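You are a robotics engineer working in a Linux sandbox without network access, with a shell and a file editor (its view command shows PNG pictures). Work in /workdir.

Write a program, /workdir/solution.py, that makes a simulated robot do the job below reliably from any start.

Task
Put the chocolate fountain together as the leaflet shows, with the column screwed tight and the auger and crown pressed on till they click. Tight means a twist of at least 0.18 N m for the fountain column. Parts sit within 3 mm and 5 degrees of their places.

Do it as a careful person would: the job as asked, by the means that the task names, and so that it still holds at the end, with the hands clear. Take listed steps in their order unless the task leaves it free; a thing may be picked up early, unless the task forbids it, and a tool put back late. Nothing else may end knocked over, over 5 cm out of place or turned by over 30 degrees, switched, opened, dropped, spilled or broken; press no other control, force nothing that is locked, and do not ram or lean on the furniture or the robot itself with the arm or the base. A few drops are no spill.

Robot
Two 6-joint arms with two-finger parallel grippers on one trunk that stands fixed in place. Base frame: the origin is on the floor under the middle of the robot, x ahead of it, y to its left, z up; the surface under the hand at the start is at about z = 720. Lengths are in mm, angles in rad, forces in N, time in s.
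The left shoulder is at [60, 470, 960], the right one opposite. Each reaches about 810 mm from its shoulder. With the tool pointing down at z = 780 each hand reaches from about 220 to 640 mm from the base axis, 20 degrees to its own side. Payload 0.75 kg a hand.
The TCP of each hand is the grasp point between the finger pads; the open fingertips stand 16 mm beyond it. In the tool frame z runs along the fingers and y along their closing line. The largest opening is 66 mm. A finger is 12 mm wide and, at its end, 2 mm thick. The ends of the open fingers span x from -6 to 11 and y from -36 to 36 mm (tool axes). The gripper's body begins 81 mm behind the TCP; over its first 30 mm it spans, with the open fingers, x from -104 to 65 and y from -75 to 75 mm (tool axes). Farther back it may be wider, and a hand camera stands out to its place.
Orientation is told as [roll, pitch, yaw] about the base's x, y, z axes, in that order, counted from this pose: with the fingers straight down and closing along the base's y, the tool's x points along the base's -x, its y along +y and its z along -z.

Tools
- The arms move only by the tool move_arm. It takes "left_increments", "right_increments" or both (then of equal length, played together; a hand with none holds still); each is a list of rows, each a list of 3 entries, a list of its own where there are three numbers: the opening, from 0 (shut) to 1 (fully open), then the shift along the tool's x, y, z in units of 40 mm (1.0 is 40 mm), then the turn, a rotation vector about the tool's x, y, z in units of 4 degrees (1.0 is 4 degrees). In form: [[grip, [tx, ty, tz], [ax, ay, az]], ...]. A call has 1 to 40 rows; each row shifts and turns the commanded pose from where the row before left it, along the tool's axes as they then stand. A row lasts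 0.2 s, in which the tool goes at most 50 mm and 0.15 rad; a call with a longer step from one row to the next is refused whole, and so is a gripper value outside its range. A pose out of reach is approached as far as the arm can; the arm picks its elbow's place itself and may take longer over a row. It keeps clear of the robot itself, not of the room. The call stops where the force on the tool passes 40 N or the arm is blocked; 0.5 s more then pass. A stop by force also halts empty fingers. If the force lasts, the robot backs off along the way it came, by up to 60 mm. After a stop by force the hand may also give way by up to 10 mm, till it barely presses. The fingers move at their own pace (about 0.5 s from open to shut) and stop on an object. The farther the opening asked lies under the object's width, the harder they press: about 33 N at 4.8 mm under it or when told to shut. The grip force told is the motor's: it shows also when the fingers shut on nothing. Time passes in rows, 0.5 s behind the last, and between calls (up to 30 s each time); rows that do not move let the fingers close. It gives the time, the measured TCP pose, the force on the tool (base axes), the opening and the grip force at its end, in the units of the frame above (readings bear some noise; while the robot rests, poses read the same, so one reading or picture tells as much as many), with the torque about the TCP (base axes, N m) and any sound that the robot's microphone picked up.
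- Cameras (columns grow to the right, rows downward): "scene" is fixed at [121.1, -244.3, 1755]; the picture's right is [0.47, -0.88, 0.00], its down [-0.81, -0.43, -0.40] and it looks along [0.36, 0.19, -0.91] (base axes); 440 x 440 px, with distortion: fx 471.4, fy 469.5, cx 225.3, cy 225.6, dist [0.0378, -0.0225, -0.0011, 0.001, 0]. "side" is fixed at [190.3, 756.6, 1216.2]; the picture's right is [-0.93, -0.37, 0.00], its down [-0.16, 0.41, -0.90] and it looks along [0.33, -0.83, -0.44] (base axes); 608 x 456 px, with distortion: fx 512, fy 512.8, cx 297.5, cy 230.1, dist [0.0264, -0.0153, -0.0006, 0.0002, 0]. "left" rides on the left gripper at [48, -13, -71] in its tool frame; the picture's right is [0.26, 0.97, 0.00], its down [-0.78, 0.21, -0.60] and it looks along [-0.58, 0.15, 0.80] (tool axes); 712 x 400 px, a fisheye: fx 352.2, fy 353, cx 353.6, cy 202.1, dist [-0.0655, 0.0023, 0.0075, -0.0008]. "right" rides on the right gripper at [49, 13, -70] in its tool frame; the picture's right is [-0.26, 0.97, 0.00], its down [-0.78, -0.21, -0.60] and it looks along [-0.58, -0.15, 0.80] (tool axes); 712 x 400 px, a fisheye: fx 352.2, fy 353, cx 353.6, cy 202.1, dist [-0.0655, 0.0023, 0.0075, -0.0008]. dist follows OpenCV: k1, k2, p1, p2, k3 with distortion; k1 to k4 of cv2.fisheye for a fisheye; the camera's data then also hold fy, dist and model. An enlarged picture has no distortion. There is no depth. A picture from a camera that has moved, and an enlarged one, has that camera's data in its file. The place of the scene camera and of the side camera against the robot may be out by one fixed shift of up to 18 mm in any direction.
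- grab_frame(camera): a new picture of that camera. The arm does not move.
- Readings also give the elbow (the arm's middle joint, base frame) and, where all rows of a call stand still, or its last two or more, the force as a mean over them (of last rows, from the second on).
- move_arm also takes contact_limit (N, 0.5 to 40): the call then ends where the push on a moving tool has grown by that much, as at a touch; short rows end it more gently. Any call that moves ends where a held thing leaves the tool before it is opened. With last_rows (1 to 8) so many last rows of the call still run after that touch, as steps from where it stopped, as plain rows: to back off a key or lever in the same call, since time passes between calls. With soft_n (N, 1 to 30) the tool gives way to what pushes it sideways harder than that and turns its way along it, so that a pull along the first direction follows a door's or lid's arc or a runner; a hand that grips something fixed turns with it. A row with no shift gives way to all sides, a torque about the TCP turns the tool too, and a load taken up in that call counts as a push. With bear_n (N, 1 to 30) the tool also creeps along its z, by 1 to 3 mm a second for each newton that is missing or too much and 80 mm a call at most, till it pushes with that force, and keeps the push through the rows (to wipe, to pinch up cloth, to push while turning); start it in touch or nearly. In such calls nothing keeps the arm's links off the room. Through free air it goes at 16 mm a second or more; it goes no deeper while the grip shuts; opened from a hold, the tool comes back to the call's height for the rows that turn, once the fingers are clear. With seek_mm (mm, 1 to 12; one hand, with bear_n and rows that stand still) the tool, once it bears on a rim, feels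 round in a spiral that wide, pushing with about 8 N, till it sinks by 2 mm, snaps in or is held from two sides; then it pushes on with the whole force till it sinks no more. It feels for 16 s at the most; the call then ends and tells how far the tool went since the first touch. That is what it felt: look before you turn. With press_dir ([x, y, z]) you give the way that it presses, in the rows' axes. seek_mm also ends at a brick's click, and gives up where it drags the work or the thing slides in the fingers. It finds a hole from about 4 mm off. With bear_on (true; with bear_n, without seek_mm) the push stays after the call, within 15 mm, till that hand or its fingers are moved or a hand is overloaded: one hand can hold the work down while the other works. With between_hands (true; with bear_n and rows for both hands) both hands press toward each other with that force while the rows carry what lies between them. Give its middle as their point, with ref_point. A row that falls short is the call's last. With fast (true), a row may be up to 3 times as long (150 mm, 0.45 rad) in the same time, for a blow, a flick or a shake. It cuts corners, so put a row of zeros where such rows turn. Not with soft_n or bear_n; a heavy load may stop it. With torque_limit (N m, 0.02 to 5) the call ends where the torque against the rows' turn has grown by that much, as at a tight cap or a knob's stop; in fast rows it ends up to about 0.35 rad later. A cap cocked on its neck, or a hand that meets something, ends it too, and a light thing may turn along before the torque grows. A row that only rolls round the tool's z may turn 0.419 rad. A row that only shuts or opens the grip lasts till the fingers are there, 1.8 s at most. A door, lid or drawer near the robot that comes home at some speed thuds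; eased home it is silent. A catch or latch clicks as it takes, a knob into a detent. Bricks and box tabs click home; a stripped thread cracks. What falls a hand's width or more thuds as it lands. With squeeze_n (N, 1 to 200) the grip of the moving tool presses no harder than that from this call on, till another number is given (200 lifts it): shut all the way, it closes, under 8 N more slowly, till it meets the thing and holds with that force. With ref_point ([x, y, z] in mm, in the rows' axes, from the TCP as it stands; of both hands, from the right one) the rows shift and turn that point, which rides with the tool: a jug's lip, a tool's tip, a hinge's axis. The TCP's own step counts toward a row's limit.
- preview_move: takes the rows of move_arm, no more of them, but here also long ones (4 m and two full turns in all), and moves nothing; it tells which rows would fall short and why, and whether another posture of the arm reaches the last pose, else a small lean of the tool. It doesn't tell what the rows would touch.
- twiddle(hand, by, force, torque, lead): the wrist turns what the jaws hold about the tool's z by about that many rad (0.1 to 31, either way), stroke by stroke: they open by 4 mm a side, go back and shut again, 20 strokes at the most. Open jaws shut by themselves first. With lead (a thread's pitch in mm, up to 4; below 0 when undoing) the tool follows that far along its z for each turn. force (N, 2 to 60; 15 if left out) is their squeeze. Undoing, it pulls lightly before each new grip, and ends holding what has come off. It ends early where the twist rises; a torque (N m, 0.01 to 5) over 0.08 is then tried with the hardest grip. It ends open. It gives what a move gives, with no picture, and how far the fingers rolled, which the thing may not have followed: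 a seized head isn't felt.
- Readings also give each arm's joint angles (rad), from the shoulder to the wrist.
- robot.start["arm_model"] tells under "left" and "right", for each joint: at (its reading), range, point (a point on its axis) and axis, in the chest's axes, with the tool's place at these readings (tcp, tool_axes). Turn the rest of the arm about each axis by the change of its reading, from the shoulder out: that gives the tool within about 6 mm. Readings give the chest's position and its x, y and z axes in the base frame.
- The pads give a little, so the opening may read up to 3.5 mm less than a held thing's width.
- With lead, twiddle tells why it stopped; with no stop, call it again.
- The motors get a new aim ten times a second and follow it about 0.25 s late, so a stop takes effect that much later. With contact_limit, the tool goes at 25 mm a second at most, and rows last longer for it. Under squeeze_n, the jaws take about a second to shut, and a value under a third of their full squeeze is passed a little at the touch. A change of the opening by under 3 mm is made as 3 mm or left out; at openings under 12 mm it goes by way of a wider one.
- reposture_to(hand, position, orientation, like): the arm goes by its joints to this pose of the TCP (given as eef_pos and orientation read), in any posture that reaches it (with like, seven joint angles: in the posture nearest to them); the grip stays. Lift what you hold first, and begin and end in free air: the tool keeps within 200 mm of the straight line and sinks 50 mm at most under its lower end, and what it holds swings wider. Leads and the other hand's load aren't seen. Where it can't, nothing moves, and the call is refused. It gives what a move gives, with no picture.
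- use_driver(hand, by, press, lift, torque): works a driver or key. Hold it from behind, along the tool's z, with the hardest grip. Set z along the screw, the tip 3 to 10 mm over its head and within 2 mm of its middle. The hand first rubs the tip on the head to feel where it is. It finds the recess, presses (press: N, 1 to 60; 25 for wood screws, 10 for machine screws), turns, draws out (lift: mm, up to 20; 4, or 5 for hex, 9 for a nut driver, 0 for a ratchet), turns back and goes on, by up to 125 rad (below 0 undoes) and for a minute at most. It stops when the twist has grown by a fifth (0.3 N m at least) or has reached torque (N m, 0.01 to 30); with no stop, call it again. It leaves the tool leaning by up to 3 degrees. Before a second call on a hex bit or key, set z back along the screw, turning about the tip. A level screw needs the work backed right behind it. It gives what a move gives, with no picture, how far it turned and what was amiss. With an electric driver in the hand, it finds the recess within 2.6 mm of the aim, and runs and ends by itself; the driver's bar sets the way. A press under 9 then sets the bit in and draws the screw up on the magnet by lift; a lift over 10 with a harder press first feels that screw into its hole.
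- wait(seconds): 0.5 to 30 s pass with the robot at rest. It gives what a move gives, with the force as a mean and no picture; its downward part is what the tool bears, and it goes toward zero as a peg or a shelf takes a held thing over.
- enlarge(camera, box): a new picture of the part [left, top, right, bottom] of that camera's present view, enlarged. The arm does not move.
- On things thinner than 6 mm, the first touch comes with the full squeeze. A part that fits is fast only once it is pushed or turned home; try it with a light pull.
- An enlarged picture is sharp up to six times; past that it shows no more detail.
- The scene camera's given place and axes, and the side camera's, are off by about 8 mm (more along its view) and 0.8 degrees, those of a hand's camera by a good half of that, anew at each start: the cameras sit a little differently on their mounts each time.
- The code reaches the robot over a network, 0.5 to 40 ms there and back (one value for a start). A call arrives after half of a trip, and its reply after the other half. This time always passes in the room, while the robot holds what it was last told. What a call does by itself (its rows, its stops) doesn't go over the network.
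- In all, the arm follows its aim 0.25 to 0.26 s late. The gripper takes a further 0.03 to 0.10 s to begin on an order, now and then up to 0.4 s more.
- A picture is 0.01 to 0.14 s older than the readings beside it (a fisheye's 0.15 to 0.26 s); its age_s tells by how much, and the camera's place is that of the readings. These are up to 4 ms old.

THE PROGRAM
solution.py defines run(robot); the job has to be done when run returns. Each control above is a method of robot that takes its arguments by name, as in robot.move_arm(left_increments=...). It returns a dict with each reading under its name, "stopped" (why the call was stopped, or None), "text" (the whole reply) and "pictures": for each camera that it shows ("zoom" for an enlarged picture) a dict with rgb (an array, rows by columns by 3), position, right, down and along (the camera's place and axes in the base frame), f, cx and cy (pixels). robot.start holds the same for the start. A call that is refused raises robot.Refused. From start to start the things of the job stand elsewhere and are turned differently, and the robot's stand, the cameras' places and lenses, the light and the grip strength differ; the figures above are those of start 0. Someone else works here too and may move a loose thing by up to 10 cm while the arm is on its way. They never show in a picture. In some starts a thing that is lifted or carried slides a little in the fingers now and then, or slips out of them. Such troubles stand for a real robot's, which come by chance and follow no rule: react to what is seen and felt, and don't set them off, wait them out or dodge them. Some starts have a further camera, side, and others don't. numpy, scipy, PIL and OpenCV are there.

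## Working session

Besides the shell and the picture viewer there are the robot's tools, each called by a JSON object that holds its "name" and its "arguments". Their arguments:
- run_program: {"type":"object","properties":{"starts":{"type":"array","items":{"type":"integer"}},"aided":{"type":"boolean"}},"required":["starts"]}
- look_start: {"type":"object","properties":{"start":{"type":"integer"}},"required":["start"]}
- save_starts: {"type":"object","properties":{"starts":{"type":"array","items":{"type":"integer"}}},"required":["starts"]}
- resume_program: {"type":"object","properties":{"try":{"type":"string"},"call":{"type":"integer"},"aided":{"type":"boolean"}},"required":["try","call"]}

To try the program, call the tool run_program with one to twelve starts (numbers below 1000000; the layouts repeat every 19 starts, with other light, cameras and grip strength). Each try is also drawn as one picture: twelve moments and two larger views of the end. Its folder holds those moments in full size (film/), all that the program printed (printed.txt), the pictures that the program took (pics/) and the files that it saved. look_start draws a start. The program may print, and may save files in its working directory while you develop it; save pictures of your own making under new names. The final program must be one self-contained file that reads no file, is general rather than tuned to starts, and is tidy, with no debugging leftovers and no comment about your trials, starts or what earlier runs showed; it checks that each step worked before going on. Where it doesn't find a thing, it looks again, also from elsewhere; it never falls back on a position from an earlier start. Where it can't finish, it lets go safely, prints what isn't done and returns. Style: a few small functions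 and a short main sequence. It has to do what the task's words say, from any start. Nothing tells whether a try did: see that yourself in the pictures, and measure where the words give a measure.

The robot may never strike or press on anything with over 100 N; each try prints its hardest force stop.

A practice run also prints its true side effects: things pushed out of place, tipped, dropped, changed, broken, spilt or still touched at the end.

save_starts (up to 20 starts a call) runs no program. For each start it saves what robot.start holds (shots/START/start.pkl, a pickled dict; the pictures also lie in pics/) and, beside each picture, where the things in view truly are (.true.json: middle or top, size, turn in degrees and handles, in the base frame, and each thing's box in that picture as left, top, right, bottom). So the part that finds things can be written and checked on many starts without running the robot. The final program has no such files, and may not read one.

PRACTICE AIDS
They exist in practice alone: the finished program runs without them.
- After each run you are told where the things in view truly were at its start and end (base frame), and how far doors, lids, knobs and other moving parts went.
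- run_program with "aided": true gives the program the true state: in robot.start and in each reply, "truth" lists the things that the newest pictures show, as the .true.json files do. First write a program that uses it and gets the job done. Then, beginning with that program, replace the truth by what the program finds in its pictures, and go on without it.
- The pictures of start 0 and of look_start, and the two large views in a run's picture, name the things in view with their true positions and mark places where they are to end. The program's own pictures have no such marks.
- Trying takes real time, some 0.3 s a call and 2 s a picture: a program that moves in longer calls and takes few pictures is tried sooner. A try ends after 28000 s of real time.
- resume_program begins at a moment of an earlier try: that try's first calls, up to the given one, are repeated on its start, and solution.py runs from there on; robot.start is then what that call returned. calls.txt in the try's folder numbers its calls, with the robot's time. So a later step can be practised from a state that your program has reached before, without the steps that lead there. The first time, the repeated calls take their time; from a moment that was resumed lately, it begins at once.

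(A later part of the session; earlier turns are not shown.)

```bash
cd /workdir && cat src/p1_geometry.py src/p2_vision.py
```

```text
"""Assemble the chocolate fountain: basin, auger, column, three tiers and crown, in that order.

The parts are found by fitting their outlines to the scene camera's pictures. Each arm is then
calibrated against them with its hand camera, which also guides every grasp and every fit.
Lengths are in mm, angles in rad, and poses are 4 x 4 matrices (or stacks of them).
"""
from collections import namedtuple

import cv2
import numpy as np
from numpy.linalg import inv, norm
from scipy.linalg import block_diag
from scipy.spatial import cKDTree
from scipy.spatial.transform import Rotation

TABLE = 720.0
DEG = np.pi / 180


class Mishap(Exception):
    """A step did not go as planned; it may be tried again after a fresh look."""


# ---------------------------------------------------------------- geometry

def twist(x):
    """The pose made of the shift x[:3] and the rotation vector x[3:]."""
    x = np.asarray(x, float)
    pose = np.zeros(x.shape[:-1] + (4, 4))
    turns = Rotation.from_rotvec(x[..., 3:].reshape(-1, 3)).as_matrix()
    pose[..., :3, :3] = turns.reshape(x.shape[:-1] + (3, 3))
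    pose[..., :3, 3] = x[..., :3]
    pose[..., 3, 3] = 1
    return pose


def untwist(pose):
    return np.r_[pose[:3, 3], Rotation.from_matrix(pose[:3, :3]).as_rotvec()]


def vector(*parts):
    return np.stack(np.broadcast_arrays(*parts), -1).astype(float)


def shift(x=0, y=0, z=0):
    return twist(vector(x, y, z, 0, 0, 0))


def turn(x=0, y=0, z=0):
    return twist(vector(0, 0, 0, x, y, z))


def apply(pose, points):
    return points @ np.swapaxes(pose[..., :3, :3], -1, -2) + pose[..., None, :3, 3]


def nudged(pose, x, pivot):
    """The pose moved by the twist x about a pivot."""
    return shift(*pivot) @ twist(x) @ (inv(shift(*pivot)) @ pose)


def lean(pose):
    """The angle between a pose's z axis and the vertical."""
    return np.arccos(np.clip(pose[..., 2, 2], -1, 1))


def unit(v):
    return v / (norm(v, axis=-1, keepdims=True) + 1e-12)


def around(count):
    return np.arange(count) * 2 * np.pi / count


def circle(radius, height, angles):
    return vector(radius * np.cos(angles), radius * np.sin(angles), height)


def segment(a, b, count):
    """Points and tangents along a straight edge."""
    a, b = np.asarray(a, float), np.asarray(b, float)
    return a + np.linspace(.1, .9, count)[:, None] * (b - a), np.tile(unit(b - a), (count, 1))


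def joined(edges):
    return tuple(np.vstack(part) for part in zip(*edges))


# ---------------------------------------------------------------- shapes

class Shape:
    """A turned part. Its section is a list of (radius, height, marks): 'o' marks a corner that
    shows as a circle; '|', 'p' and 'd' the start of a face whose contour shows, that is pale, or dark."""

    def __init__(self, section):
        self.section = section
        self.corners = np.array([corner[:2] for corner in section], float)
        self.radius, self.height = self.corners.max(0)
        middles = (self.corners + np.roll(self.corners, -1, 0)) / 2
        self.skin = [(tone, circle(*middle, around(12))) for middle, corner in zip(middles, section)
                     for tone in ('pale', 'dark') if tone[0] in corner[2]]

    def middle(self, pose):
        return pose[..., :3, 3] + pose[..., :3, 2] * self.height / 2

    def hides(self, points, eye):
        """Which points this part hides from the eye (both in its own frame)."""
        radius, height = self.corners.T
        rise = np.roll(height, -1) - height
        rise[rise == 0] = .02
        slope = (np.roll(radius, -1) - radius) / rise
        ray, length = unit(eye - points), norm(eye - points, axis=1, keepdims=True)
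        start, growth = radius + slope * (points[:, 2:] - height), slope * ray[:, 2:]
        a = (ray[:, :2] ** 2).sum(1, keepdims=True) - growth ** 2
        b = (points[:, :2] * ray[:, :2]).sum(1, keepdims=True) - start * growth
        c = (points[:, :2] ** 2).sum(1, keepdims=True) - start ** 2
        with np.errstate(all='ignore'):
            hit = (-b + np.multiply.outer([1, -1], np.sqrt(b * b - a * c))) / a
            share = (points[:, 2:] + hit * ray[:, 2:] - height) / rise
        return ((hit > .7) & (hit < length) & (share >= 0) & (share <= 1)).any((0, 2))

    def outline(self, eye):
        """Points and tangents of the edges that show from the eye."""
        edges = []
        for (r, z, marks), (r2, z2) in zip(self.section, np.roll(self.corners, -1, 0)):
            if 'o' in marks:
                angles = around(int(np.clip(2.5 * r, 10, 120)))
                edges.append((circle(r, z, angles), circle(1, 0, angles + np.pi / 2)))
            if '|' in marks:
                graze = (r + (r2 - r) / (z2 - z) * (eye[2] - z)) / (norm(eye[:2]) + 1e-9)
                for side in (1, -1) if abs(graze) < 1 else ():
                    angle = np.arctan2(eye[1], eye[0]) + side * np.arccos(graze)
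                    edges.append(segment(circle(r, z, angle), circle(r2, z2, angle),
                                         2 + int(abs(z2 - z) / 2)))
        points, tangents = joined(edges)
        seen = ~self.hides(points, eye)
        return points[seen], tangents[seen]


class Auger(Shape):
    """A rod that shows its socket and the edges of its spiral."""
    PITCH, FLIGHT, SOCKET, SPIRAL_END = 12.5, 2.0, 18.5, 103.0

    def outline(self, eye):
        points, tangents = super().outline(eye)
        low = points[:, 2] < self.SOCKET
        edges = [(points[low], tangents[low])]
        heights = np.arange(self.SOCKET + 2, self.SPIRAL_END, .7)
        angles = 2 * np.pi * heights / self.PITCH
        near = (np.cos(angles - np.arctan2(eye[1], eye[0])) > -.1) | (heights > self.SPIRAL_END - self.PITCH)
        along = unit(circle(self.radius, self.PITCH / 2 / np.pi, angles[near] + np.pi / 2))
        for face in (0, self.FLIGHT):
            edges.append((circle(self.radius, heights[near] + face, angles[near]), along))
        return joined(edges)


class Peg(Shape):
    """The drying peg's square block; its tone is that of the auger which stands on it."""
    HALF, TOP = 30.0, 14.0

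    def __init__(self):
        super().__init__([(0, 0, ''), (40, 0, ''), (40, 13, ''), (4, 13, ''), (4, 27, ''), (0, 27, '')])
        self.skin = [('pale', circle(3, height, around(12))) for height in (35, 70, 110)]

    def outline(self, eye):
        corners = circle(self.HALF * 2 ** .5, self.TOP, around(4) + np.pi / 4)
        return joined(segment(a, b, 25) for a, b in zip(corners, np.roll(corners, 1, 0)))


class Fingers:
    """The two fingers as the hand camera sees them, in the tool frame."""

    def __init__(self, opening):
        self.half = opening / 2 - .15

    def corners(self, side, back):
        """A finger's far inner and near outer corner, so far back from its tip."""
        return ([-1.87 - .356 * back, side * (self.half + .099 * back), 16 - back],
                [7.87 + .199 * back, side * (self.half + 2.15 + .443 * back), 16 - back])

    def outline(self, eye):
        edges = []
        for side in (1, -1):
            tip, root = self.corners(side, 0), self.corners(side, 30)
            edges += [segment(tip[0], [7.87, side * self.half, 16], 14),
                      segment(tip[0], root[0], 25), segment(tip[1], root[1], 25)]
        return joined(edges)

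    def hulls(self):
        """The corners of each finger's blade and knuckle."""
        for side in (1, -1):
            knuckle = [[34, side * (self.half + wide), z] for wide in (6, 32) for z in (-45, -60)]
            yield np.array([*self.corners(side, 0), *self.corners(side, 95)])
            yield np.array([*self.corners(side, 42), *self.corners(side, 95), *knuckle])


def tier(rim, bore):
    return Shape([(rim - 2, 0, ''), (rim, 0, ''), (rim, 2, 'o|p'), (bore + 4, 18, 'o|'),
                  (bore + 4, 31, 'o'), (bore, 31, 'o'), (bore + .2, 13.8, 'o')])


SHAPES = {
    'base': Shape([
        (0, 0, ''), (74, 0, ''), (73.4, 8, '|'), (67.2, 53, 'd'), (63, 57.5, ''), (60, 57.5, ''),
        (60, 60, 'op'), (13.8, 60, 'o|'), (13.8, 74, ''), (12.4, 76, 'o'), (3.9, 76, '|'),
        (3.9, 87, ''), (2, 90, 'o'), (0, 90, '')]),
    'basin': Shape([
        (14.6, 0, ''), (67, 0, 'o|'), (84, 35.8, 'o'), (81, 35.8, 'p'), (65, 3.6, 'p'), (14.6, 3.6, 'o')]),
    'peg': Peg(),
    'auger': Auger([
        (4.3, 0, ''), (10.4, 0, 'o|'), (10.5, 104, 'o'), (4, 104, 'p'), (2, 112, ''), (0, 112, 'p'),
        (0, 60, 'p'), (0, 15, 'p'), (4.3, 15, '')]),
    'column': Shape([
        (18, 0, 'o'), (23.8, .5, 'o|'), (24, 47.8, 'o'), (21, 48, '|'), (21, 75.9, 'o'), (18, 76, '|'),
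        (18, 102, 'o'), (15, 102, '|'), (14.9, 132, 'o'), (11.8, 132, 'od'), (12, 90, 'd'), (12, 50, 'd'),
        (14, 5, '')]),
    'large tier': tier(61, 21.5),
    'middle tier': tier(49, 18.5),
    'small tier': tier(38, 15.5),
    'crown': Shape([
        (15.5, 0, ''), (18.6, 0, 'o|'), (18.6, 10, '|d'), (25.4, 16, 'o|'), (25.4, 24.1, 'o'),
        (22.7, 24.1, 'od'), (12.1, 9.4, 'o'), (12.1, 8, ''), (15.5, 8, '')]),
}
# ---------------------------------------------------------------- pictures

def camera_pose(data):
    pose = shift(*data['position'])
    axes = np.column_stack([data['right'], data['down'], data['along']])
    pose[:3, :3] = Rotation.from_matrix(axes).as_matrix()
    return pose


def sample(image, pixels):
    """The image's values at a 2-D array of pixel places; zero outside it."""
    return cv2.remap(image, np.float32(pixels), None, cv2.INTER_LINEAR)


class Picture:
    """An enlarged, undistorted picture of some points, taken by the named camera from its pose."""

    def __init__(self, robot, name, camera, points):
        self.camera, self.view = camera, inv(camera)
        box = self.box(robot.start['pictures'][name], apply(self.view, points))
        self.load(robot.enlarge(camera=name, box=box)['pictures']['zoom'])

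    @staticmethod
    def box(lens, points):
        flat = points[:, :2] / np.maximum(points[:, 2:], 1)
        flat = np.clip([flat.min(0), flat.max(0)], -1.25, 1.25)
        if lens['model'] == 'fisheye':
            angle = np.arctan(norm(abs(flat).max(0)))
            flat *= angle * np.polyval([*lens['dist'][::-1], 1], angle ** 2) / np.tan(angle)
        size = np.array(lens['rgb'].shape[1::-1])
        low, high = flat * lens['f'] + [lens['cx'], lens['cy']]
        low = np.clip(low, 0, size - 40)
        return [int(v) for v in (*low, *np.clip(high, low + 40, size))]

    def load(self, data):
        self.rgb, self.focal, self.centre = data['rgb'], data['f'], np.array([data['cx'], data['cy']])
        self.lab = cv2.GaussianBlur(cv2.cvtColor(np.float32(self.rgb / 255), cv2.COLOR_RGB2Lab), (0, 0), 1)
        self.open = np.ones(self.rgb.shape[:2], np.float32)
        gx, gy = cv2.Sobel(self.lab, -1, 1, 0) / 8, cv2.Sobel(self.lab, -1, 0, 1) / 8
        xx, xy, yy = (gx * gx).sum(2), (gx * gy).sum(2), (gy * gy).sum(2)
        self.faint = max(.5, 2.2 * np.sqrt(np.percentile(xx + yy, 40)))
        self.grain = np.dstack([xx - yy, 2 * xy]) / np.float32(xx + yy + 4 * self.faint ** 2)[..., None]
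        r, g, b = np.moveaxis(cv2.GaussianBlur(np.float32(self.rgb), (0, 0), .7), 2, 0)
        table = (g > .68 * r) & (b < .75 * g) & (r > 100)
        self.light = np.median(np.r_[g[table], [170] * 999])
        self.tones = {'pale': np.float32((b > .6 * r) & (g > .78 * r) & (g > .55 * self.light)),
                      'dark': np.float32((g < .75 * self.light) & (r > g) & (r > b)), 'table': np.float32(table)}

    def project(self, points):
        return points[..., :2] / np.maximum(points[..., 2:], 1) * self.focal + self.centre

    def cover(self, points):
        """Leave out what lies behind the convex body with these corners."""
        hull = cv2.convexHull(np.int32(self.project(points)))
        cv2.fillConvexPoly(self.open, hull, 0)
        cv2.polylines(self.open, [hull], True, 0, 9)

    def likeness(self, shape, poses):
        """For each pose, the share of a part's skin at which the picture has the right tone."""
        return np.mean([sample(self.tones[tone], self.project(apply(poses, points)))
                        for tone, points in shape.skin], axis=(0, 2))

    def edges(self, pose, points, tangents):
        """Where outline points fall in the picture, and their normals there."""
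        pixels = self.project(apply(pose, points))
        ahead = self.project(apply(pose, points + .1 * tangents)) - pixels
        return pixels, unit(ahead)[..., ::-1] * [1, -1]

    def smoothed(self, blur):
        return cv2.GaussianBlur(self.grain * self.open[..., None], (0, 0), blur)

    def agreement(self, grain, poses, points, tangents):
        """For each pose and point, how well the picture's edges run along the outline."""
        pixels, normals = self.edges(poses, points, tangents)
        nx, ny = np.moveaxis(normals, -1, 0)
        return (sample(grain, pixels) * vector(nx * nx - ny * ny, 2 * nx * ny)).sum(-1)

    def scores(self, shape, poses):
        """How well a part matches at each of some poses that lie close together: by its tone,
        by its outline, and by another tone on both sides of it."""
        scores = self.likeness(shape, poses)
        scores[scores < .5] = 0
        poses = poses[scores > 0]
        if len(poses):
            eye = inv(poses[len(poses) // 2])[:3, 3]
            points, tangents = shape.outline(eye)
            stride, angle = 1 + len(points) // 90, np.arctan2(eye[1], eye[0])
            beside = np.vstack([circle(shape.radius + 7, np.linspace(0, shape.height, 4), angle + side)
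                                for side in (-np.pi / 2, np.pi / 2)])
            same = sample(self.tones[shape.skin[-1][0]], self.project(apply(poses, beside))).mean(1)
            scores[scores > 0] *= (1 - .6 * same) * self.agreement(
                self.grain, poses, points[::stride], tangents[::stride]).mean(1)
        return scores

    def nearest_edges(self, pixels, normals, reach):
        """How far along each normal the likeliest edge lies, and whether there is one."""
        steps = np.arange(-2 * reach - .75, 2 * reach + .8, .125)
        rays = pixels[:, None] + steps[:, None] * normals[:, None]
        aside = normals[:, None, ::-1] * [2, -2]
        values = sum(sample(self.lab, rays + k * aside) for k in (-1, 0, 1)) / 3
        slope, steps = norm(values[:, 12:] - values[:, :-12], axis=2) / 1.5, steps[7:-7]
        peaks = slope[:, 1:-1] * ((slope[:, 1:-1] >= slope[:, 2:]) & (slope[:, 1:-1] > slope[:, :-2])
                                  & (slope[:, 1:-1] > self.faint))
        worth = np.sqrt(peaks) * np.exp(-(steps / reach) ** 2 / 2)
        return steps[worth.argmax(1)], worth.max(1) > 0


def outlines(things, others=()):
    """The outline of each (shape, pose in the camera's frame), less what the rest hide."""
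    result = []
    for shape, pose in things:
        points, tangents = shape.outline(inv(pose)[:3, 3])
        seen = np.ones(len(points), bool)
        for other, place in (*things, *others):
            if other is not shape:
                seen &= ~other.hides(apply(inv(place) @ pose, points), inv(place)[:3, 3])
        result.append((points[seen], tangents[seen]))
    return result


def search(picture, scene, count, others):
    """Rough fits, best first: a cloud of guesses is bred toward those that match the edges."""
    random = np.random.default_rng(0)
    guesses = random.normal(size=(3000, count)) * random.uniform(.2, 1.4, (3000, 1))
    best = np.zeros((1, count))
    for blur in (7, 5, 3.5, 2.5, 1.7, 1.2):
        grain, score = picture.smoothed(blur), 0
        edges = outlines(scene(best[0]), others)
        stride = 1 + sum(len(points) for points, _ in edges) // 250
        for (_, poses), (points, tangents) in zip(scene(guesses), edges):
            if len(points):
                score += picture.agreement(grain, poses, points[::stride], tangents[::stride]).sum(1)
        best = guesses[np.argsort((guesses ** 2).sum(1) / blur / 2 - score)[:30]]
        pairs = best[random.integers(30, size=(3, 800))]
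        guesses = np.vstack([best, pairs[0] + (pairs[1] - pairs[2]) * random.uniform(0, .7, (800, 1))
                             + random.normal(size=(800, count)) * .01 * blur])
    return best


def refine(picture, scene, x, others):
    """Gauss-Newton on the distances from the outlines to the picture's edges."""
    prior = np.eye(len(x))
    for reach in (4, 3, 2, 2, 1.3, 1.3, 1):
        slopes, gaps, shown = [np.zeros((0, len(x)))], [np.zeros(0)], 0
        for (_, poses), edge in zip(scene(x + np.vstack([0 * x, 1e-3 * prior])), outlines(scene(x), others)):
            if len(edge[0]):
                pixels, normals = picture.edges(poses, *edge)
                gap, found = picture.nearest_edges(pixels[0], normals[0], reach)
                visible = sample(picture.open, pixels[:1])[0] > .99
                slopes.append(((pixels[1:] - pixels[0]) * normals[0]).sum(2).T[found & visible] / 1e-3)
                gaps.append(gap[found & visible])
                shown += visible.sum()
        slopes, gaps, step = np.vstack(slopes), np.concatenate(gaps), 0 * x
        for _ in range(5):
            weighted = slopes.T / (1 + ((gaps - slopes @ step) / (.5 * reach)) ** 2) / 2 ** 2
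            spread = inv(weighted @ slopes + prior)
            step = spread @ (weighted @ gaps - x)
        x = x + step
    return x, spread, (abs(gaps - slopes @ step) < 1).sum() / max(shown, 50)


def fit(picture, scene, mean, covariance, others=()):
    """Fit the numbers x for which scene(x), a list of (shape, pose in the camera's frame), matches
    the picture. Gives x, its covariance and the share of the visible outline that was matched."""
    root = np.linalg.cholesky(covariance)

    def whitened(x):
        return scene(mean + x @ root.T)

    starts = [0 * mean, *search(picture, whitened, len(mean), others)[[0, 12]]]
    x, spread, match = max((refine(picture, whitened, x, others) for x in starts),
                           key=lambda result: result[2] - .004 * result[0] @ result[0])
    return mean + root @ x, root @ spread @ root.T, match


def fit_parts(picture, parts, pivot, doubts, others=()):
    """How a rigid group of (shape, pose) has to move to match the picture, and how well it then
    does. The doubts are twists about the pivot by which it may well be out, one a row."""
    def scene(x):
        return [(shape, picture.view @ nudged(pose, x[..., :6], pivot)
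                 @ turn(z=x[..., 6] * isinstance(shape, Auger))) for shape, pose in parts]

    x, _, match = fit(picture, scene, np.zeros(7), block_diag(doubts.T @ doubts, 2.5 ** 2),
                      [(shape, picture.view @ pose) for shape, pose in others])
    return nudged(np.eye(4), x[:6], pivot), match


def cage(shape, pose, margin):
    """Points that enclose a part with a margin."""
    return apply(pose, np.vstack([circle(shape.radius + margin, z, around(12))
                                  for z in (-margin / 2, shape.height + margin / 2)]))
```

```bash
cd /workdir && cat src/p3_arm.py src/p4_bench.py
```

```text
# ---------------------------------------------------------------- the arms

UPPER_ARM, FOREARM, HAND, CRANK = 305.86, 300.0, 199.75, .196
TOOL_DOWN = turn(y=np.pi)
FULL_OPENING = 66.0
FINGER_BALLS = [(0, 1, 14, 2.5), (6, 1, 14, 2.5), (3, 3, 7, 6), (2, 6, -2, 9), (-6, 10, -16, 11), (10, 10, -16, 11),
                (-15, 18, -38, 15), (16, 18, -38, 15), (0, 18, -62, 16)]
HAND_BALLS = [(0, -56, -92, 26), (0, -20, -98, 22), (0, 20, -98, 22), (0, 56, -92, 26), (52, 13, -77, 17),
              (-92, 0, -122, 29), (-55, 0, -132, 20), (0, 0, -130, 36), (0, 0, -170, 36)]
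STIFFNESS = np.array([250, 250, 280, 80, 150, 20]) * 1e3          # N mm per rad
NIMBLE = np.array([.2, 0, 0, 1, 1, 0])
# How far the arm's foot (3 shifts, 2 tilts), its 6 joint zeros and its camera's mount may be out.
ARM_DOUBT = np.r_[14, 14, 3, np.array([.5, .5, 1.5, .6, .8, 3, 2, 3]) * DEG, 5, 4, 8, [.4 * DEG] * 3]


def links(q):
    """Elbow, wrist and tool pose, from the shoulder, for the joint angles q."""
    waist, shoulder, elbow, roll, bend, spin = np.moveaxis(np.asarray(q, float), -1, 0)
    at_elbow = turn(z=waist) @ turn(y=shoulder + CRANK) @ shift(z=UPPER_ARM)
    at_wrist = at_elbow @ turn(y=elbow - CRANK) @ shift(z=FOREARM)
    tool = at_wrist @ turn(z=roll) @ turn(y=bend) @ turn(z=spin) @ shift(z=HAND)
    return at_elbow[..., :3, 3], at_wrist[..., :3, 3], tool


def joint_angles(tool):
    """The inverse of links(); a pose out of reach gives the stretched arm."""
    x, y, z = np.moveaxis(tool[..., :3, 3] - HAND * tool[..., :3, 2], -1, 0)
    fold = np.arccos(np.clip((x * x + y * y + z * z - UPPER_ARM ** 2 - FOREARM ** 2)
                             / (2 * UPPER_ARM * FOREARM), -1, 1))
    waist = np.arctan2(y, x)
    upper = np.arctan2(np.hypot(x, y), z) - np.arctan2(FOREARM * np.sin(fold), UPPER_ARM + FOREARM * np.cos(fold))
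    m = turn(y=-upper - fold) @ turn(z=-waist) @ tool
    return vector(waist, upper - CRANK, fold + CRANK, np.arctan2(m[..., 1, 2], m[..., 0, 2]),
                  lean(m), np.arctan2(m[..., 2, 1], -m[..., 2, 0]))


def strain(q):
    """How awkward a posture is: near 0 at ease, infinite at a joint's limit or a singularity."""
    low, high = [-1.7, -1.2, .42, -2.2, .2, -2.85], [1.7, 1.21, 2.85, 2.2, 2.1, 2.85]
    room = np.minimum(q - low, high - q) / [.2, .15, .4, 1.2, .4, .6]
    cost = (np.clip(1 - room, 0, None) ** 2).sum(-1) + .1 * q[..., 3] ** 2 + .03 * q[..., 5] ** 2
    return np.where((room > 0).all(-1), cost, np.inf)


def jacobian(q, point=(0, 0, 0)):
    """How a point of the tool moves with each joint, as 6 rows."""
    places = apply(links(q + 1e-4 * np.eye(7, 6))[2], np.array([point], float))[:, 0]
    return (places[:6] - places[6]) / 1e-4


def play_limits(q):
    """How far each joint rests past its command after turning forward, and after turning back."""
    reach = abs(jacobian(q)[1, 2]) / 1e3
    return (np.array([-3, 8 * reach, -2, -3, -4, -3]) / 1e3,
            np.array([3, 48 * reach, 15, 3, 6, 3]) / 1e3)


def between(a, b, pace):
    """Postures from a to b, a left out, in which the tool goes at most pace mm at a time."""
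    tools = links(np.linspace(a, b, 21))[2]
    steps = inv(tools[:-1]) @ tools[1:]
    longest = max(norm(steps[:, :3, 3], axis=1).max(),
                  300 * Rotation.from_matrix(steps[:, :3, :3]).magnitude().max())
    return list(np.linspace(a, b, 2 + int(20 * longest / pace))[1:])


class Arm:
    """One arm: its calibrated model, and moves that allow for its soft, sticky joints."""

    def __init__(self, robot, name):
        self.robot, self.name, self.reading = robot, name, robot.start
        self.side = 1 if name == 'right' else -1
        self.shoulder = shift(*np.add(robot.start['chest position'], robot.start['arm_model'][name]['point'][1]))
        self.mount = inv(self.read_pose()) @ camera_pose(robot.start['pictures'][name])
        self.error, self.doubt, self.calibrated = 0 * ARM_DOUBT, np.diag(ARM_DOUBT ** 2), False
        self.grip, self.sounds = 1.0, ''
        self.load, self.held = None, None        # the name of the part in the hand, and its pose in the tool frame
        self.rest = np.array([-1.2 * self.side, -.4, 1.8, 0, 1.6, 0])
        self.restart()

    def read_pose(self):
        pose = shift(*self.reading[self.name + '_eef_pos'])
        pose[:3, :3] = Rotation.from_euler('xyz', self.reading[self.name + '_orientation']).as_matrix()
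        return pose @ TOOL_DOWN

    @property
    def q(self):
        return np.delete(self.reading[self.name + '_joint angles'], 2) * [self.side, 1, 1, self.side, 1, self.side]

    @property
    def opening(self):
        return self.reading[self.name + '_opening']

    def foot(self, error):
        return self.shoulder @ twist(error[..., :6] * [1, 1, 1, 1, 1, 0])

    def tool(self, q=None, error=None):
        """Where the tool truly is, now or at the joint readings q."""
        q, error = self.q if q is None else q, self.error if error is None else error
        return self.foot(error) @ links(q + error[..., 5:11])[2]

    def eye(self, error=None):
        """The hand camera's true pose in the tool frame."""
        return twist((self.error if error is None else error)[..., 11:17]) @ self.mount

    @property
    def camera(self):
        return self.tool() @ self.eye()

    def solve(self, tool):
        """The joint readings at which the tool truly has this pose."""
        return joint_angles(inv(self.foot(self.error)) @ tool) - self.error[5:11]

    def restart(self):
        """Take up from a command that equals the measured pose."""
        self.command, self.aim = self.read_pose(), self.q
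        self.lag, self.trim = np.zeros(6), np.zeros(6)

    def call(self, control, **arguments):
        self.reading = getattr(self.robot, control)(**arguments)
        self.sounds += self.reading.get('heard') or ''
        return self.reading

    def reposture(self, q):
        pose = self.shoulder @ links(q)[2]
        self.call('reposture_to', hand=self.name, position=pose[:3, 3].tolist(),
                  orientation=Rotation.from_matrix((pose @ TOOL_DOWN)[:3, :3]).as_euler('xyz').tolist(),
                  like=np.insert(q * [self.side, 1, 1, self.side, 1, self.side], 2, 0).tolist())
        self.restart()
        self.command = pose

    def send(self, postures, **options):
        """Command these postures, one a row."""
        rows = []
        for pose in self.shoulder @ links(postures)[2]:
            x = untwist(inv(self.command) @ pose)
            x /= max(1, norm(x[:3]) / 49, norm(x[3:]) / .148)
            rows.append([self.grip, (x[:3] / 40).tolist(), (x[3:] / (4 * DEG)).tolist()])
            self.command = self.command @ twist(x)
        for first in range(0, len(rows), 40):
            self.call('move_arm', **{self.name + '_increments': rows[first:first + 40]}, **options)
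            if self.reading['stopped']:
                self.restart()
                raise Mishap(self.reading['stopped'])

    def follow(self, waypoints, pace=30, **options):
        """Go through these postures, leading each joint by its play."""
        commands = []
        for waypoint in waypoints:
            for q in between(self.aim, waypoint, pace):
                self.lag = np.clip(self.lag - 12 * (q - self.aim), *play_limits(q))
                self.aim = q
                commands.append(q - self.lag + self.trim)
        self.send(commands + commands[-1:], **options)

    def glide(self, tool, pace=10):
        """Take the tool straight to this pose."""
        start = self.tool(self.aim)
        step = inv(start) @ tool
        shares = np.linspace(0, 1, 2 + int(norm(step[:3, 3]) / 15))[1:]
        self.follow(self.solve(start @ twist(np.outer(shares, untwist(step)))), pace)

    def push(self, force, point):
        """Lean on what a point of the tool touches with this force, built up slowly, and ease off."""
        bend = jacobian(self.aim, point) @ force / STIFFNESS
        shares = np.r_[np.linspace(.1, 1, 10), 1, 1, 1]
        self.send([self.aim - self.lag + self.trim + share * bend for share in shares])
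        reached = self.tool()
        self.send([self.aim - self.lag + self.trim + share * bend for share in shares[9::-2] - .2])
        return reached

    def miss(self, point):
        """How far a point of the tool is short of where it is meant to be."""
        return ((self.tool(self.aim) - self.tool()) @ np.r_[point, 1])[:3]

    def settle(self, point, within=.5):
        """Take out a point's sideways miss, by the waist and wrist alone, as they stick least."""
        for _ in range(6):
            miss = self.miss(point)[:2]
            if norm(miss) < within:
                return
            step = NIMBLE * np.linalg.lstsq(jacobian(self.aim, point)[:, :2].T * NIMBLE, .8 * miss, rcond=None)[0]
            step = np.clip(step, -.012, .012) * (abs(step) > .0007)
            self.trim = np.clip(self.trim + step, -.03, .03)
            self.lag = np.clip(self.lag - 6 * step, *play_limits(self.aim))
            self.send([self.aim - self.lag + self.trim] * 2)

    def close_in(self, tool):
        """Bring the open hand along itself to this pose, taking out its miss on the way."""
        self.glide(tool @ shift(z=-18), 8)
        self.settle((0, 0, 10), 1)
        self.glide(shift(z=self.miss((0, 0, 10))[2]) @ tool, 4)
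        self.settle((0, 0, 10), 1)

    def set_opening(self, width, **options):
        self.grip = float(np.clip(width / FULL_OPENING, 0, 1))
        self.call('move_arm', **{self.name + '_increments': [[self.grip, [0, 0, 0], [0, 0, 0]]] * 3}, **options)

    def picture(self, points):
        """A picture of these points with the arm at rest; the fingers are left out."""
        self.call('wait', seconds=.5)
        picture = Picture(self.robot, self.name, self.camera, points)
        self.cover_fingers(picture)
        return picture

    def cover_fingers(self, picture):
        for hull in Fingers(self.opening).hulls():
            picture.cover(apply(inv(self.eye()), hull))

    def bulk(self, q, opening):
        """Centres and radii of balls that stand for the forearm and hand at the postures q."""
        balls = np.array([(x, side * y, z, r, side) for side in (1, -1) for x, y, z, r in FINGER_BALLS]
                         + [(x, self.side * y, z, r, 0) for x, y, z, r in HAND_BALLS], float)
        centres = balls[:, :3] + np.multiply.outer(opening / 2, vector(0, balls[:, 4], 0))
        elbow, wrist, tool = links(q + self.error[5:11])
        forearm = np.stack([wrist + share * (elbow - wrist) for share in (0, .15, .3, .5)], -2)
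        centres = np.concatenate([apply(tool, centres), forearm], -2)
        return apply(self.foot(self.error), centres), np.r_[balls[:, 3], 38, 38, 38, 32]
# ---------------------------------------------------------------- the table and what is on it

LANDMARKS = ('base', 'basin', 'large tier', 'middle tier', 'small tier')
# The ways a part can rest on the table, as the lean of its axis in degrees.
RESTING = {'auger': [0, 90], 'column': [96.1, 0]}


def resting(name, degrees):
    """The pose of a part that rests on the table with its middle over the origin."""
    shape, angle = SHAPES[name], degrees * DEG
    lowest = (shape.corners @ [-np.sin(angle), np.cos(angle)]).min()
    return shift(-np.sin(angle) * shape.height / 2, 0, TABLE - lowest) @ turn(y=angle)


def grid(xs, ys):
    return np.stack(np.meshgrid(xs, ys, indexing='ij'), -1)


def surface(shape):
    """Points all over a part, about 6 mm apart."""
    rings = np.vstack([np.linspace(a, b, 1 + int(norm(b - a) / 6), endpoint=False)
                       for a, b in zip(shape.corners, np.roll(shape.corners, -1, 0))])
    return np.vstack([circle(r, z, around(1 + int(r))) for r, z in rings])


def wide_picture(observer, x=0, y=0, half=9):
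    """A picture of a square part of an observer's view, given by the slopes of its rays."""
    return observer.picture(apply(observer.camera, np.array([[x - half, y - half, 1], [x + half, y + half, 1]])))


class Bench:
    """What is known of the table: the parts' poses, the free room and the clutter.
    Like an arm it is an observer, with a camera (the scene's) and pictures."""
    CELLS = grid(np.arange(180., 900, 5), np.arange(-800., 800, 5))

    def __init__(self, robot):
        self.robot, self.poses, self.built, self.levelled = robot, {}, ['base'], False
        self.camera = camera_pose(robot.start['pictures']['scene'])

    def picture(self, points):
        return Picture(self.robot, 'scene', self.camera, points)

    def guesses(self, picture, name):
        """Likely poses of a part in a wide picture: the best few for each way that it can rest."""
        shape, steps = SHAPES[name], np.arange(0, 100, 2.5)
        patch, ring = shift(*grid(steps, steps).reshape(-1, 2).T), circle(shape.radius + 50, TABLE, around(12))
        tone = cv2.blur(picture.tones[shape.skin[-1][0]], (15, 15))
        taken = self.obstacles(name, 'peg')
        if name == 'auger':
            yield from (peg @ shift(z=Peg.TOP) for peg in self.guesses(picture, 'peg'))
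        for degrees in RESTING.get(name, [0]):
            rests = turn(z=around(48)[:48 if degrees % 180 else 12 if name == 'peg' else 1]) @ resting(name, degrees)
            found = []
            for corner in shift(*self.CELLS[::20, ::20].reshape(-1, 2).T):
                spots = (corner @ patch)[::3 if len(rests) > 1 else 1]
                middles = (spots @ rests[0] @ np.r_[shape.skin[len(shape.skin) // 2][1].mean(0), 1])[:, :3]
                around_it = picture.project(apply(picture.view @ spots, ring))
                spots = spots[(sample(tone, picture.project(apply(picture.view, middles))[None])[0] > .2)
                              & (sample(picture.tones['dark'], around_it).mean(1) < .45)
                              & (sample(picture.tones['table'], around_it).mean(1) > .3 * (len(rests) > 1) - .01)
                              & (taken.query(middles, distance_upper_bound=30)[0] > 25)]
                for rest in rests if len(spots) else ():
                    scores = picture.scores(shape, picture.view @ spots @ rest)
                    found.append((scores.max(), spots[scores.argmax()] @ rest))
            for _ in range(3):
                score, best = max(found, key=lambda item: item[0], default=(0, None))
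                if score > .08:
                    yield best
                    found = [item for item in found if norm(shape.middle(item[1]) - shape.middle(best)) > 25
                             or item[1][:3, 2] @ best[:3, 2] < -.8]

    def confirm(self, observer, name, guess):
        """Look closely at a guess; note the part's pose if it is there."""
        shape = SHAPES[name]
        picture, middle = observer.picture(cage(shape, guess, 22)), shape.middle(guess)
        depth = unit(picture.camera[:3, 3] - middle) * (1 if self.levelled else 15)
        change, match = fit_parts(picture, [(shape, guess)], middle,
                                  np.vstack([np.diag([4, 4, 2, .02, .02, .1]), np.r_[depth, 0, 0, 0]]))
        if match < .68 or picture.likeness(shape, (picture.view @ change @ guess)[None])[0] < .6:
            return False
        self.poses[name] = change @ guess
        if name == 'auger' and lean(guess) < .5:
            self.poses['peg'] = change @ guess @ shift(z=-Peg.TOP)
        return True

    def find(self, observer, picture, names):
        """Find these parts in an observer's wide picture. Gives the names of those not found."""
        return [name for name in names
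                if not any(self.confirm(observer, name, guess) for guess in self.guesses(picture, name))]

    def survey(self, names):
        """Find these parts with the scene camera. Gives the names of those not found."""
        missing = [name for name in names
                   if name not in self.poses or not self.confirm(self, name, self.poses.pop(name))]
        overview = wide_picture(self)
        missing = self.find(self, overview, missing)
        for x, y in grid([0, -.25, .25], [0, -.25, .25]).reshape(-1, 2):
            missing = missing and self.find(self, wide_picture(self, x, y, .22), missing)
        if not self.levelled and len(set(LANDMARKS) & set(self.poses)) >= 3:
            self.level()
        self.map_clutter(overview)
        return missing

    def level(self):
        """Correct the scene camera's pose so that the upright parts stand on a level table."""
        rows, wanted = [], []
        for pose in (self.poses[name] for name in LANDMARKS if name in self.poses):
            x, y, z = pose[:3, 3]
            rows += [[1, y, 500 - x], [0, 0, 300], [0, -300, 0]]
            wanted += [TABLE - z, -300 * pose[0, 2], -300 * pose[1, 2]]
        rise, about_x, about_y = np.linalg.lstsq(np.array(rows), np.array(wanted), rcond=None)[0]
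        change = nudged(np.eye(4), [0, 0, rise, about_x, about_y, 0], [500, 0, TABLE])
        self.camera, self.levelled = change @ self.camera, True
        self.poses = {name: self.bedded(name, change @ pose, self.camera) for name, pose in self.poses.items()}

    @staticmethod
    def bedded(name, pose, camera):
        """The nearest resting pose that looks the same from the camera."""
        shape, eye = SHAPES[name], camera[:3, 3]
        rests = [resting(name, degrees) for degrees in RESTING.get(name, [0])]
        rests += [shift(z=TABLE + Peg.TOP)] * (name == 'auger')
        rest, ray = min(rests, key=lambda rest: abs(lean(rest) - lean(pose))), shape.middle(pose) - eye
        spot = eye + ray * (shape.middle(rest)[2] - eye[2]) / ray[2]
        x, y = (pose @ inv(rest))[:2, 0]
        return shift(*spot[:2]) @ turn(z=np.arctan2(y, x)) @ rest

    def map_clutter(self, overview):
        """Tell bare table from the floor and from other things, which count as 100 mm high."""
        def disc(mm):
            return cv2.getStructuringElement(cv2.MORPH_ELLIPSE, (mm // 5 * 2 + 1,) * 2)

        rgb, bare, view = np.float32(overview.rgb), overview.tones['table'], inv(self.camera)
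        light = np.median(rgb[bare > 0, 0])
        for name in self.poses:
            overview.cover(apply(view, self.cloud([name])))
        pixels = overview.project(apply(view, vector(*np.moveaxis(self.CELLS, -1, 0), TABLE)))
        red, _, blue = np.moveaxis(sample(rgb, pixels), -1, 0)
        other = sample(overview.open * (1 - bare), pixels) > .5
        floor = cv2.dilate(cv2.erode(np.uint8(other & (red < .45 * light)), disc(15)), disc(25)) > 0
        marks = other & ~floor & ((red < .75 * light) | (blue > 1.15 * red))
        clutter = cv2.morphologyEx(np.uint8(other & ~floor) & cv2.dilate(np.uint8(marks), disc(25)),
                                   cv2.MORPH_OPEN, disc(5)) > 0
        self.bare = 5 * cv2.distanceTransform(np.uint8(~floor & ~clutter & (red > 0)), cv2.DIST_L2, 5)
        spots = self.CELLS[::2, ::2][clutter[::2, ::2]]
        self.clutter = cKDTree(np.vstack([vector(*spots.T, TABLE + z) for z in range(20, 101, 20)] + [[0, 0, 0]]))

    def parts(self, names):
        return [(SHAPES[name], self.poses[name]) for name in names]

    def cloud(self, names):
        return np.vstack([apply(self.poses[name], surface(SHAPES[name])) for name in names] or [[0, 0, 0]])

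    def obstacles(self, *but):
        return cKDTree(self.cloud([name for name in self.poses if name not in but]))


def clearance(tree, centres, radii, floor=-np.inf):
    """For each posture, the least room (up to about 60 mm) between its balls and the points or floor."""
    distance = np.minimum(tree.query(centres, distance_upper_bound=100)[0], 100)
    return (np.minimum(distance, centres[..., 2] - floor) - radii).min(-1)


def route(bench, arm, goal, margin=20):
    """Postures that lead to the goal over whatever is in the way, as low as that allows."""
    tree, best = bench.obstacles(arm.load), (-np.inf, None)
    ends = arm.tool(np.array([arm.aim, goal]))
    for level in np.arange(ends[:, 2, 3].min(), 1150, 30):
        high = arm.solve(shift(z=np.clip(level - ends[:, 2, 3], 0, None)) @ ends)
        folded = np.clip(.45 - high[:, 2:3], 0, None) * [0, -.5, 1, 0, -.5, 0]
        stops = [arm.aim, *np.clip(high + folded, [-3, -3, 0, -3, .22, -2.9], [3, 3, 3, 3, 2.15, 2.9]), goal]
        path = np.array([arm.aim] + [q for a, b in zip(stops, stops[1:]) for q in between(a, b, 15)])
        room, tools = clearance(tree, *arm.bulk(path, arm.opening), TABLE), arm.tool(path)
        if arm.load:
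            points = apply(tools @ arm.held, surface(SHAPES[arm.load])[::5])
            room = np.minimum(room, clearance(tree, points, 0, TABLE))
        away = norm(tools[:, None, :3, 3] - ends[:, :3, 3], axis=2)
        spare = (room - np.minimum(margin, (room[[0, -1]] - 2 + .2 * away).min(1))).min()
        cluttered = clearance(bench.clutter, *arm.bulk(path, arm.opening))
        spare = min(spare, cluttered.min() - min(0, cluttered[0] - 10, cluttered[-1] - 10))
        if spare >= 0:
            return stops[1:]
        best = max(best, (spare, stops[1:]), key=lambda option: option[0])
    if best[0] < -margin:
        raise Mishap(f'no free way for the {arm.name} arm')
    return best[1]


def travel(bench, arm, goal):
    arm.trim = arm.trim / 2
    arm.follow(route(bench, arm, goal), 25 if arm.load else 38)


# ---------------------------------------------------------------- calibration

def viewpoints(bench, arm):
    """Safe postures from which the hand camera sees several parts, each unlike those before it."""
    q = np.random.default_rng(0).uniform([-1.3, -.3, .8, -.7, .5, -1.6], [1.3, .9, 2.3, .7, 1.7, 1.6], (30000, 6))
    tools = arm.tool(q)
    middles = np.array([SHAPES[name].middle(bench.poses[name]) for name in LANDMARKS if name in bench.poses])
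    x, y, z = np.moveaxis(apply(inv(tools @ arm.eye()), middles), -1, 0)
    seen = ((z < 480) & (abs(x) < .75 * z) & (abs(y) < .6 * z) & ((y < -.3 * z) | (abs(x) < .3 * z))).sum(1)
    safe = (abs(tools[:, 2, 3] - 950) < 90) & (tools[:, 0, 3] > 250) & (lean(tools) > 2.3) & (seen > 0)
    q, seen = q[safe], seen[safe]
    bulk = arm.bulk(q, FULL_OPENING)
    seen *= np.minimum(clearance(bench.obstacles(), *bulk), clearance(bench.clutter, *bulk)) > 50
    seen *= bulk[0][..., 0].max(1) < middles[:, 0].max() + 100
    q = q[seen >= np.clip(np.sort(seen)[-60], 1, 3)]
    chosen = [q[norm(q - q.mean(0), axis=1).argmin()]]
    while len(chosen) < 12:
        unlike = norm((q[:, None] - chosen) * [2, 2, 1, 1.5, 1.5, .7], axis=2).min(1)
        chosen.append(q[unlike.argmax()])
    return chosen


def learn(arm, picture, scene):
    """Improve the arm's model from one picture; scene(error) gives what should be in it."""
    count = len(arm.error)
    noise = np.diag(np.square([.4, .4, .4, .002, .002, .002]))
    x, spread, match = fit(picture, lambda x: [(shape, twist(x[..., count:]) @ pose) for shape, pose in scene(x)],
                           np.r_[arm.error, np.zeros(6)], block_diag(arm.doubt, noise))
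    if match > .55:
        arm.error, arm.doubt = x[:count], spread[:count, :count]
    return match > .55


def calibrate(bench, arm):
    """Find the hand camera's place from the fingers, and the arm's errors from views of the parts."""
    parts = [(SHAPES[name], bench.poses[name]) for name in LANDMARKS if name in bench.poses]
    mounted, views = False, 0
    for q in viewpoints(bench, arm):
        travel(bench, arm, q)
        picture = wide_picture(arm, half=.75)
        if not mounted:
            picture.open[:] = 1
            mounted = learn(arm, picture, lambda x: [(Fingers(arm.opening), inv(arm.eye(x)))])
            arm.cover_fingers(picture)
        if mounted:
            views += learn(arm, picture, lambda x: [(shape, inv(arm.tool(arm.q, x) @ arm.eye(x)) @ pose)
                                                    for shape, pose in parts])
        if views == 6:
            arm.calibrated = True
            return
    arm.error, arm.doubt = 0 * ARM_DOUBT, np.diag(ARM_DOUBT ** 2)
    raise Mishap(f'the {arm.name} arm could not be calibrated')
```

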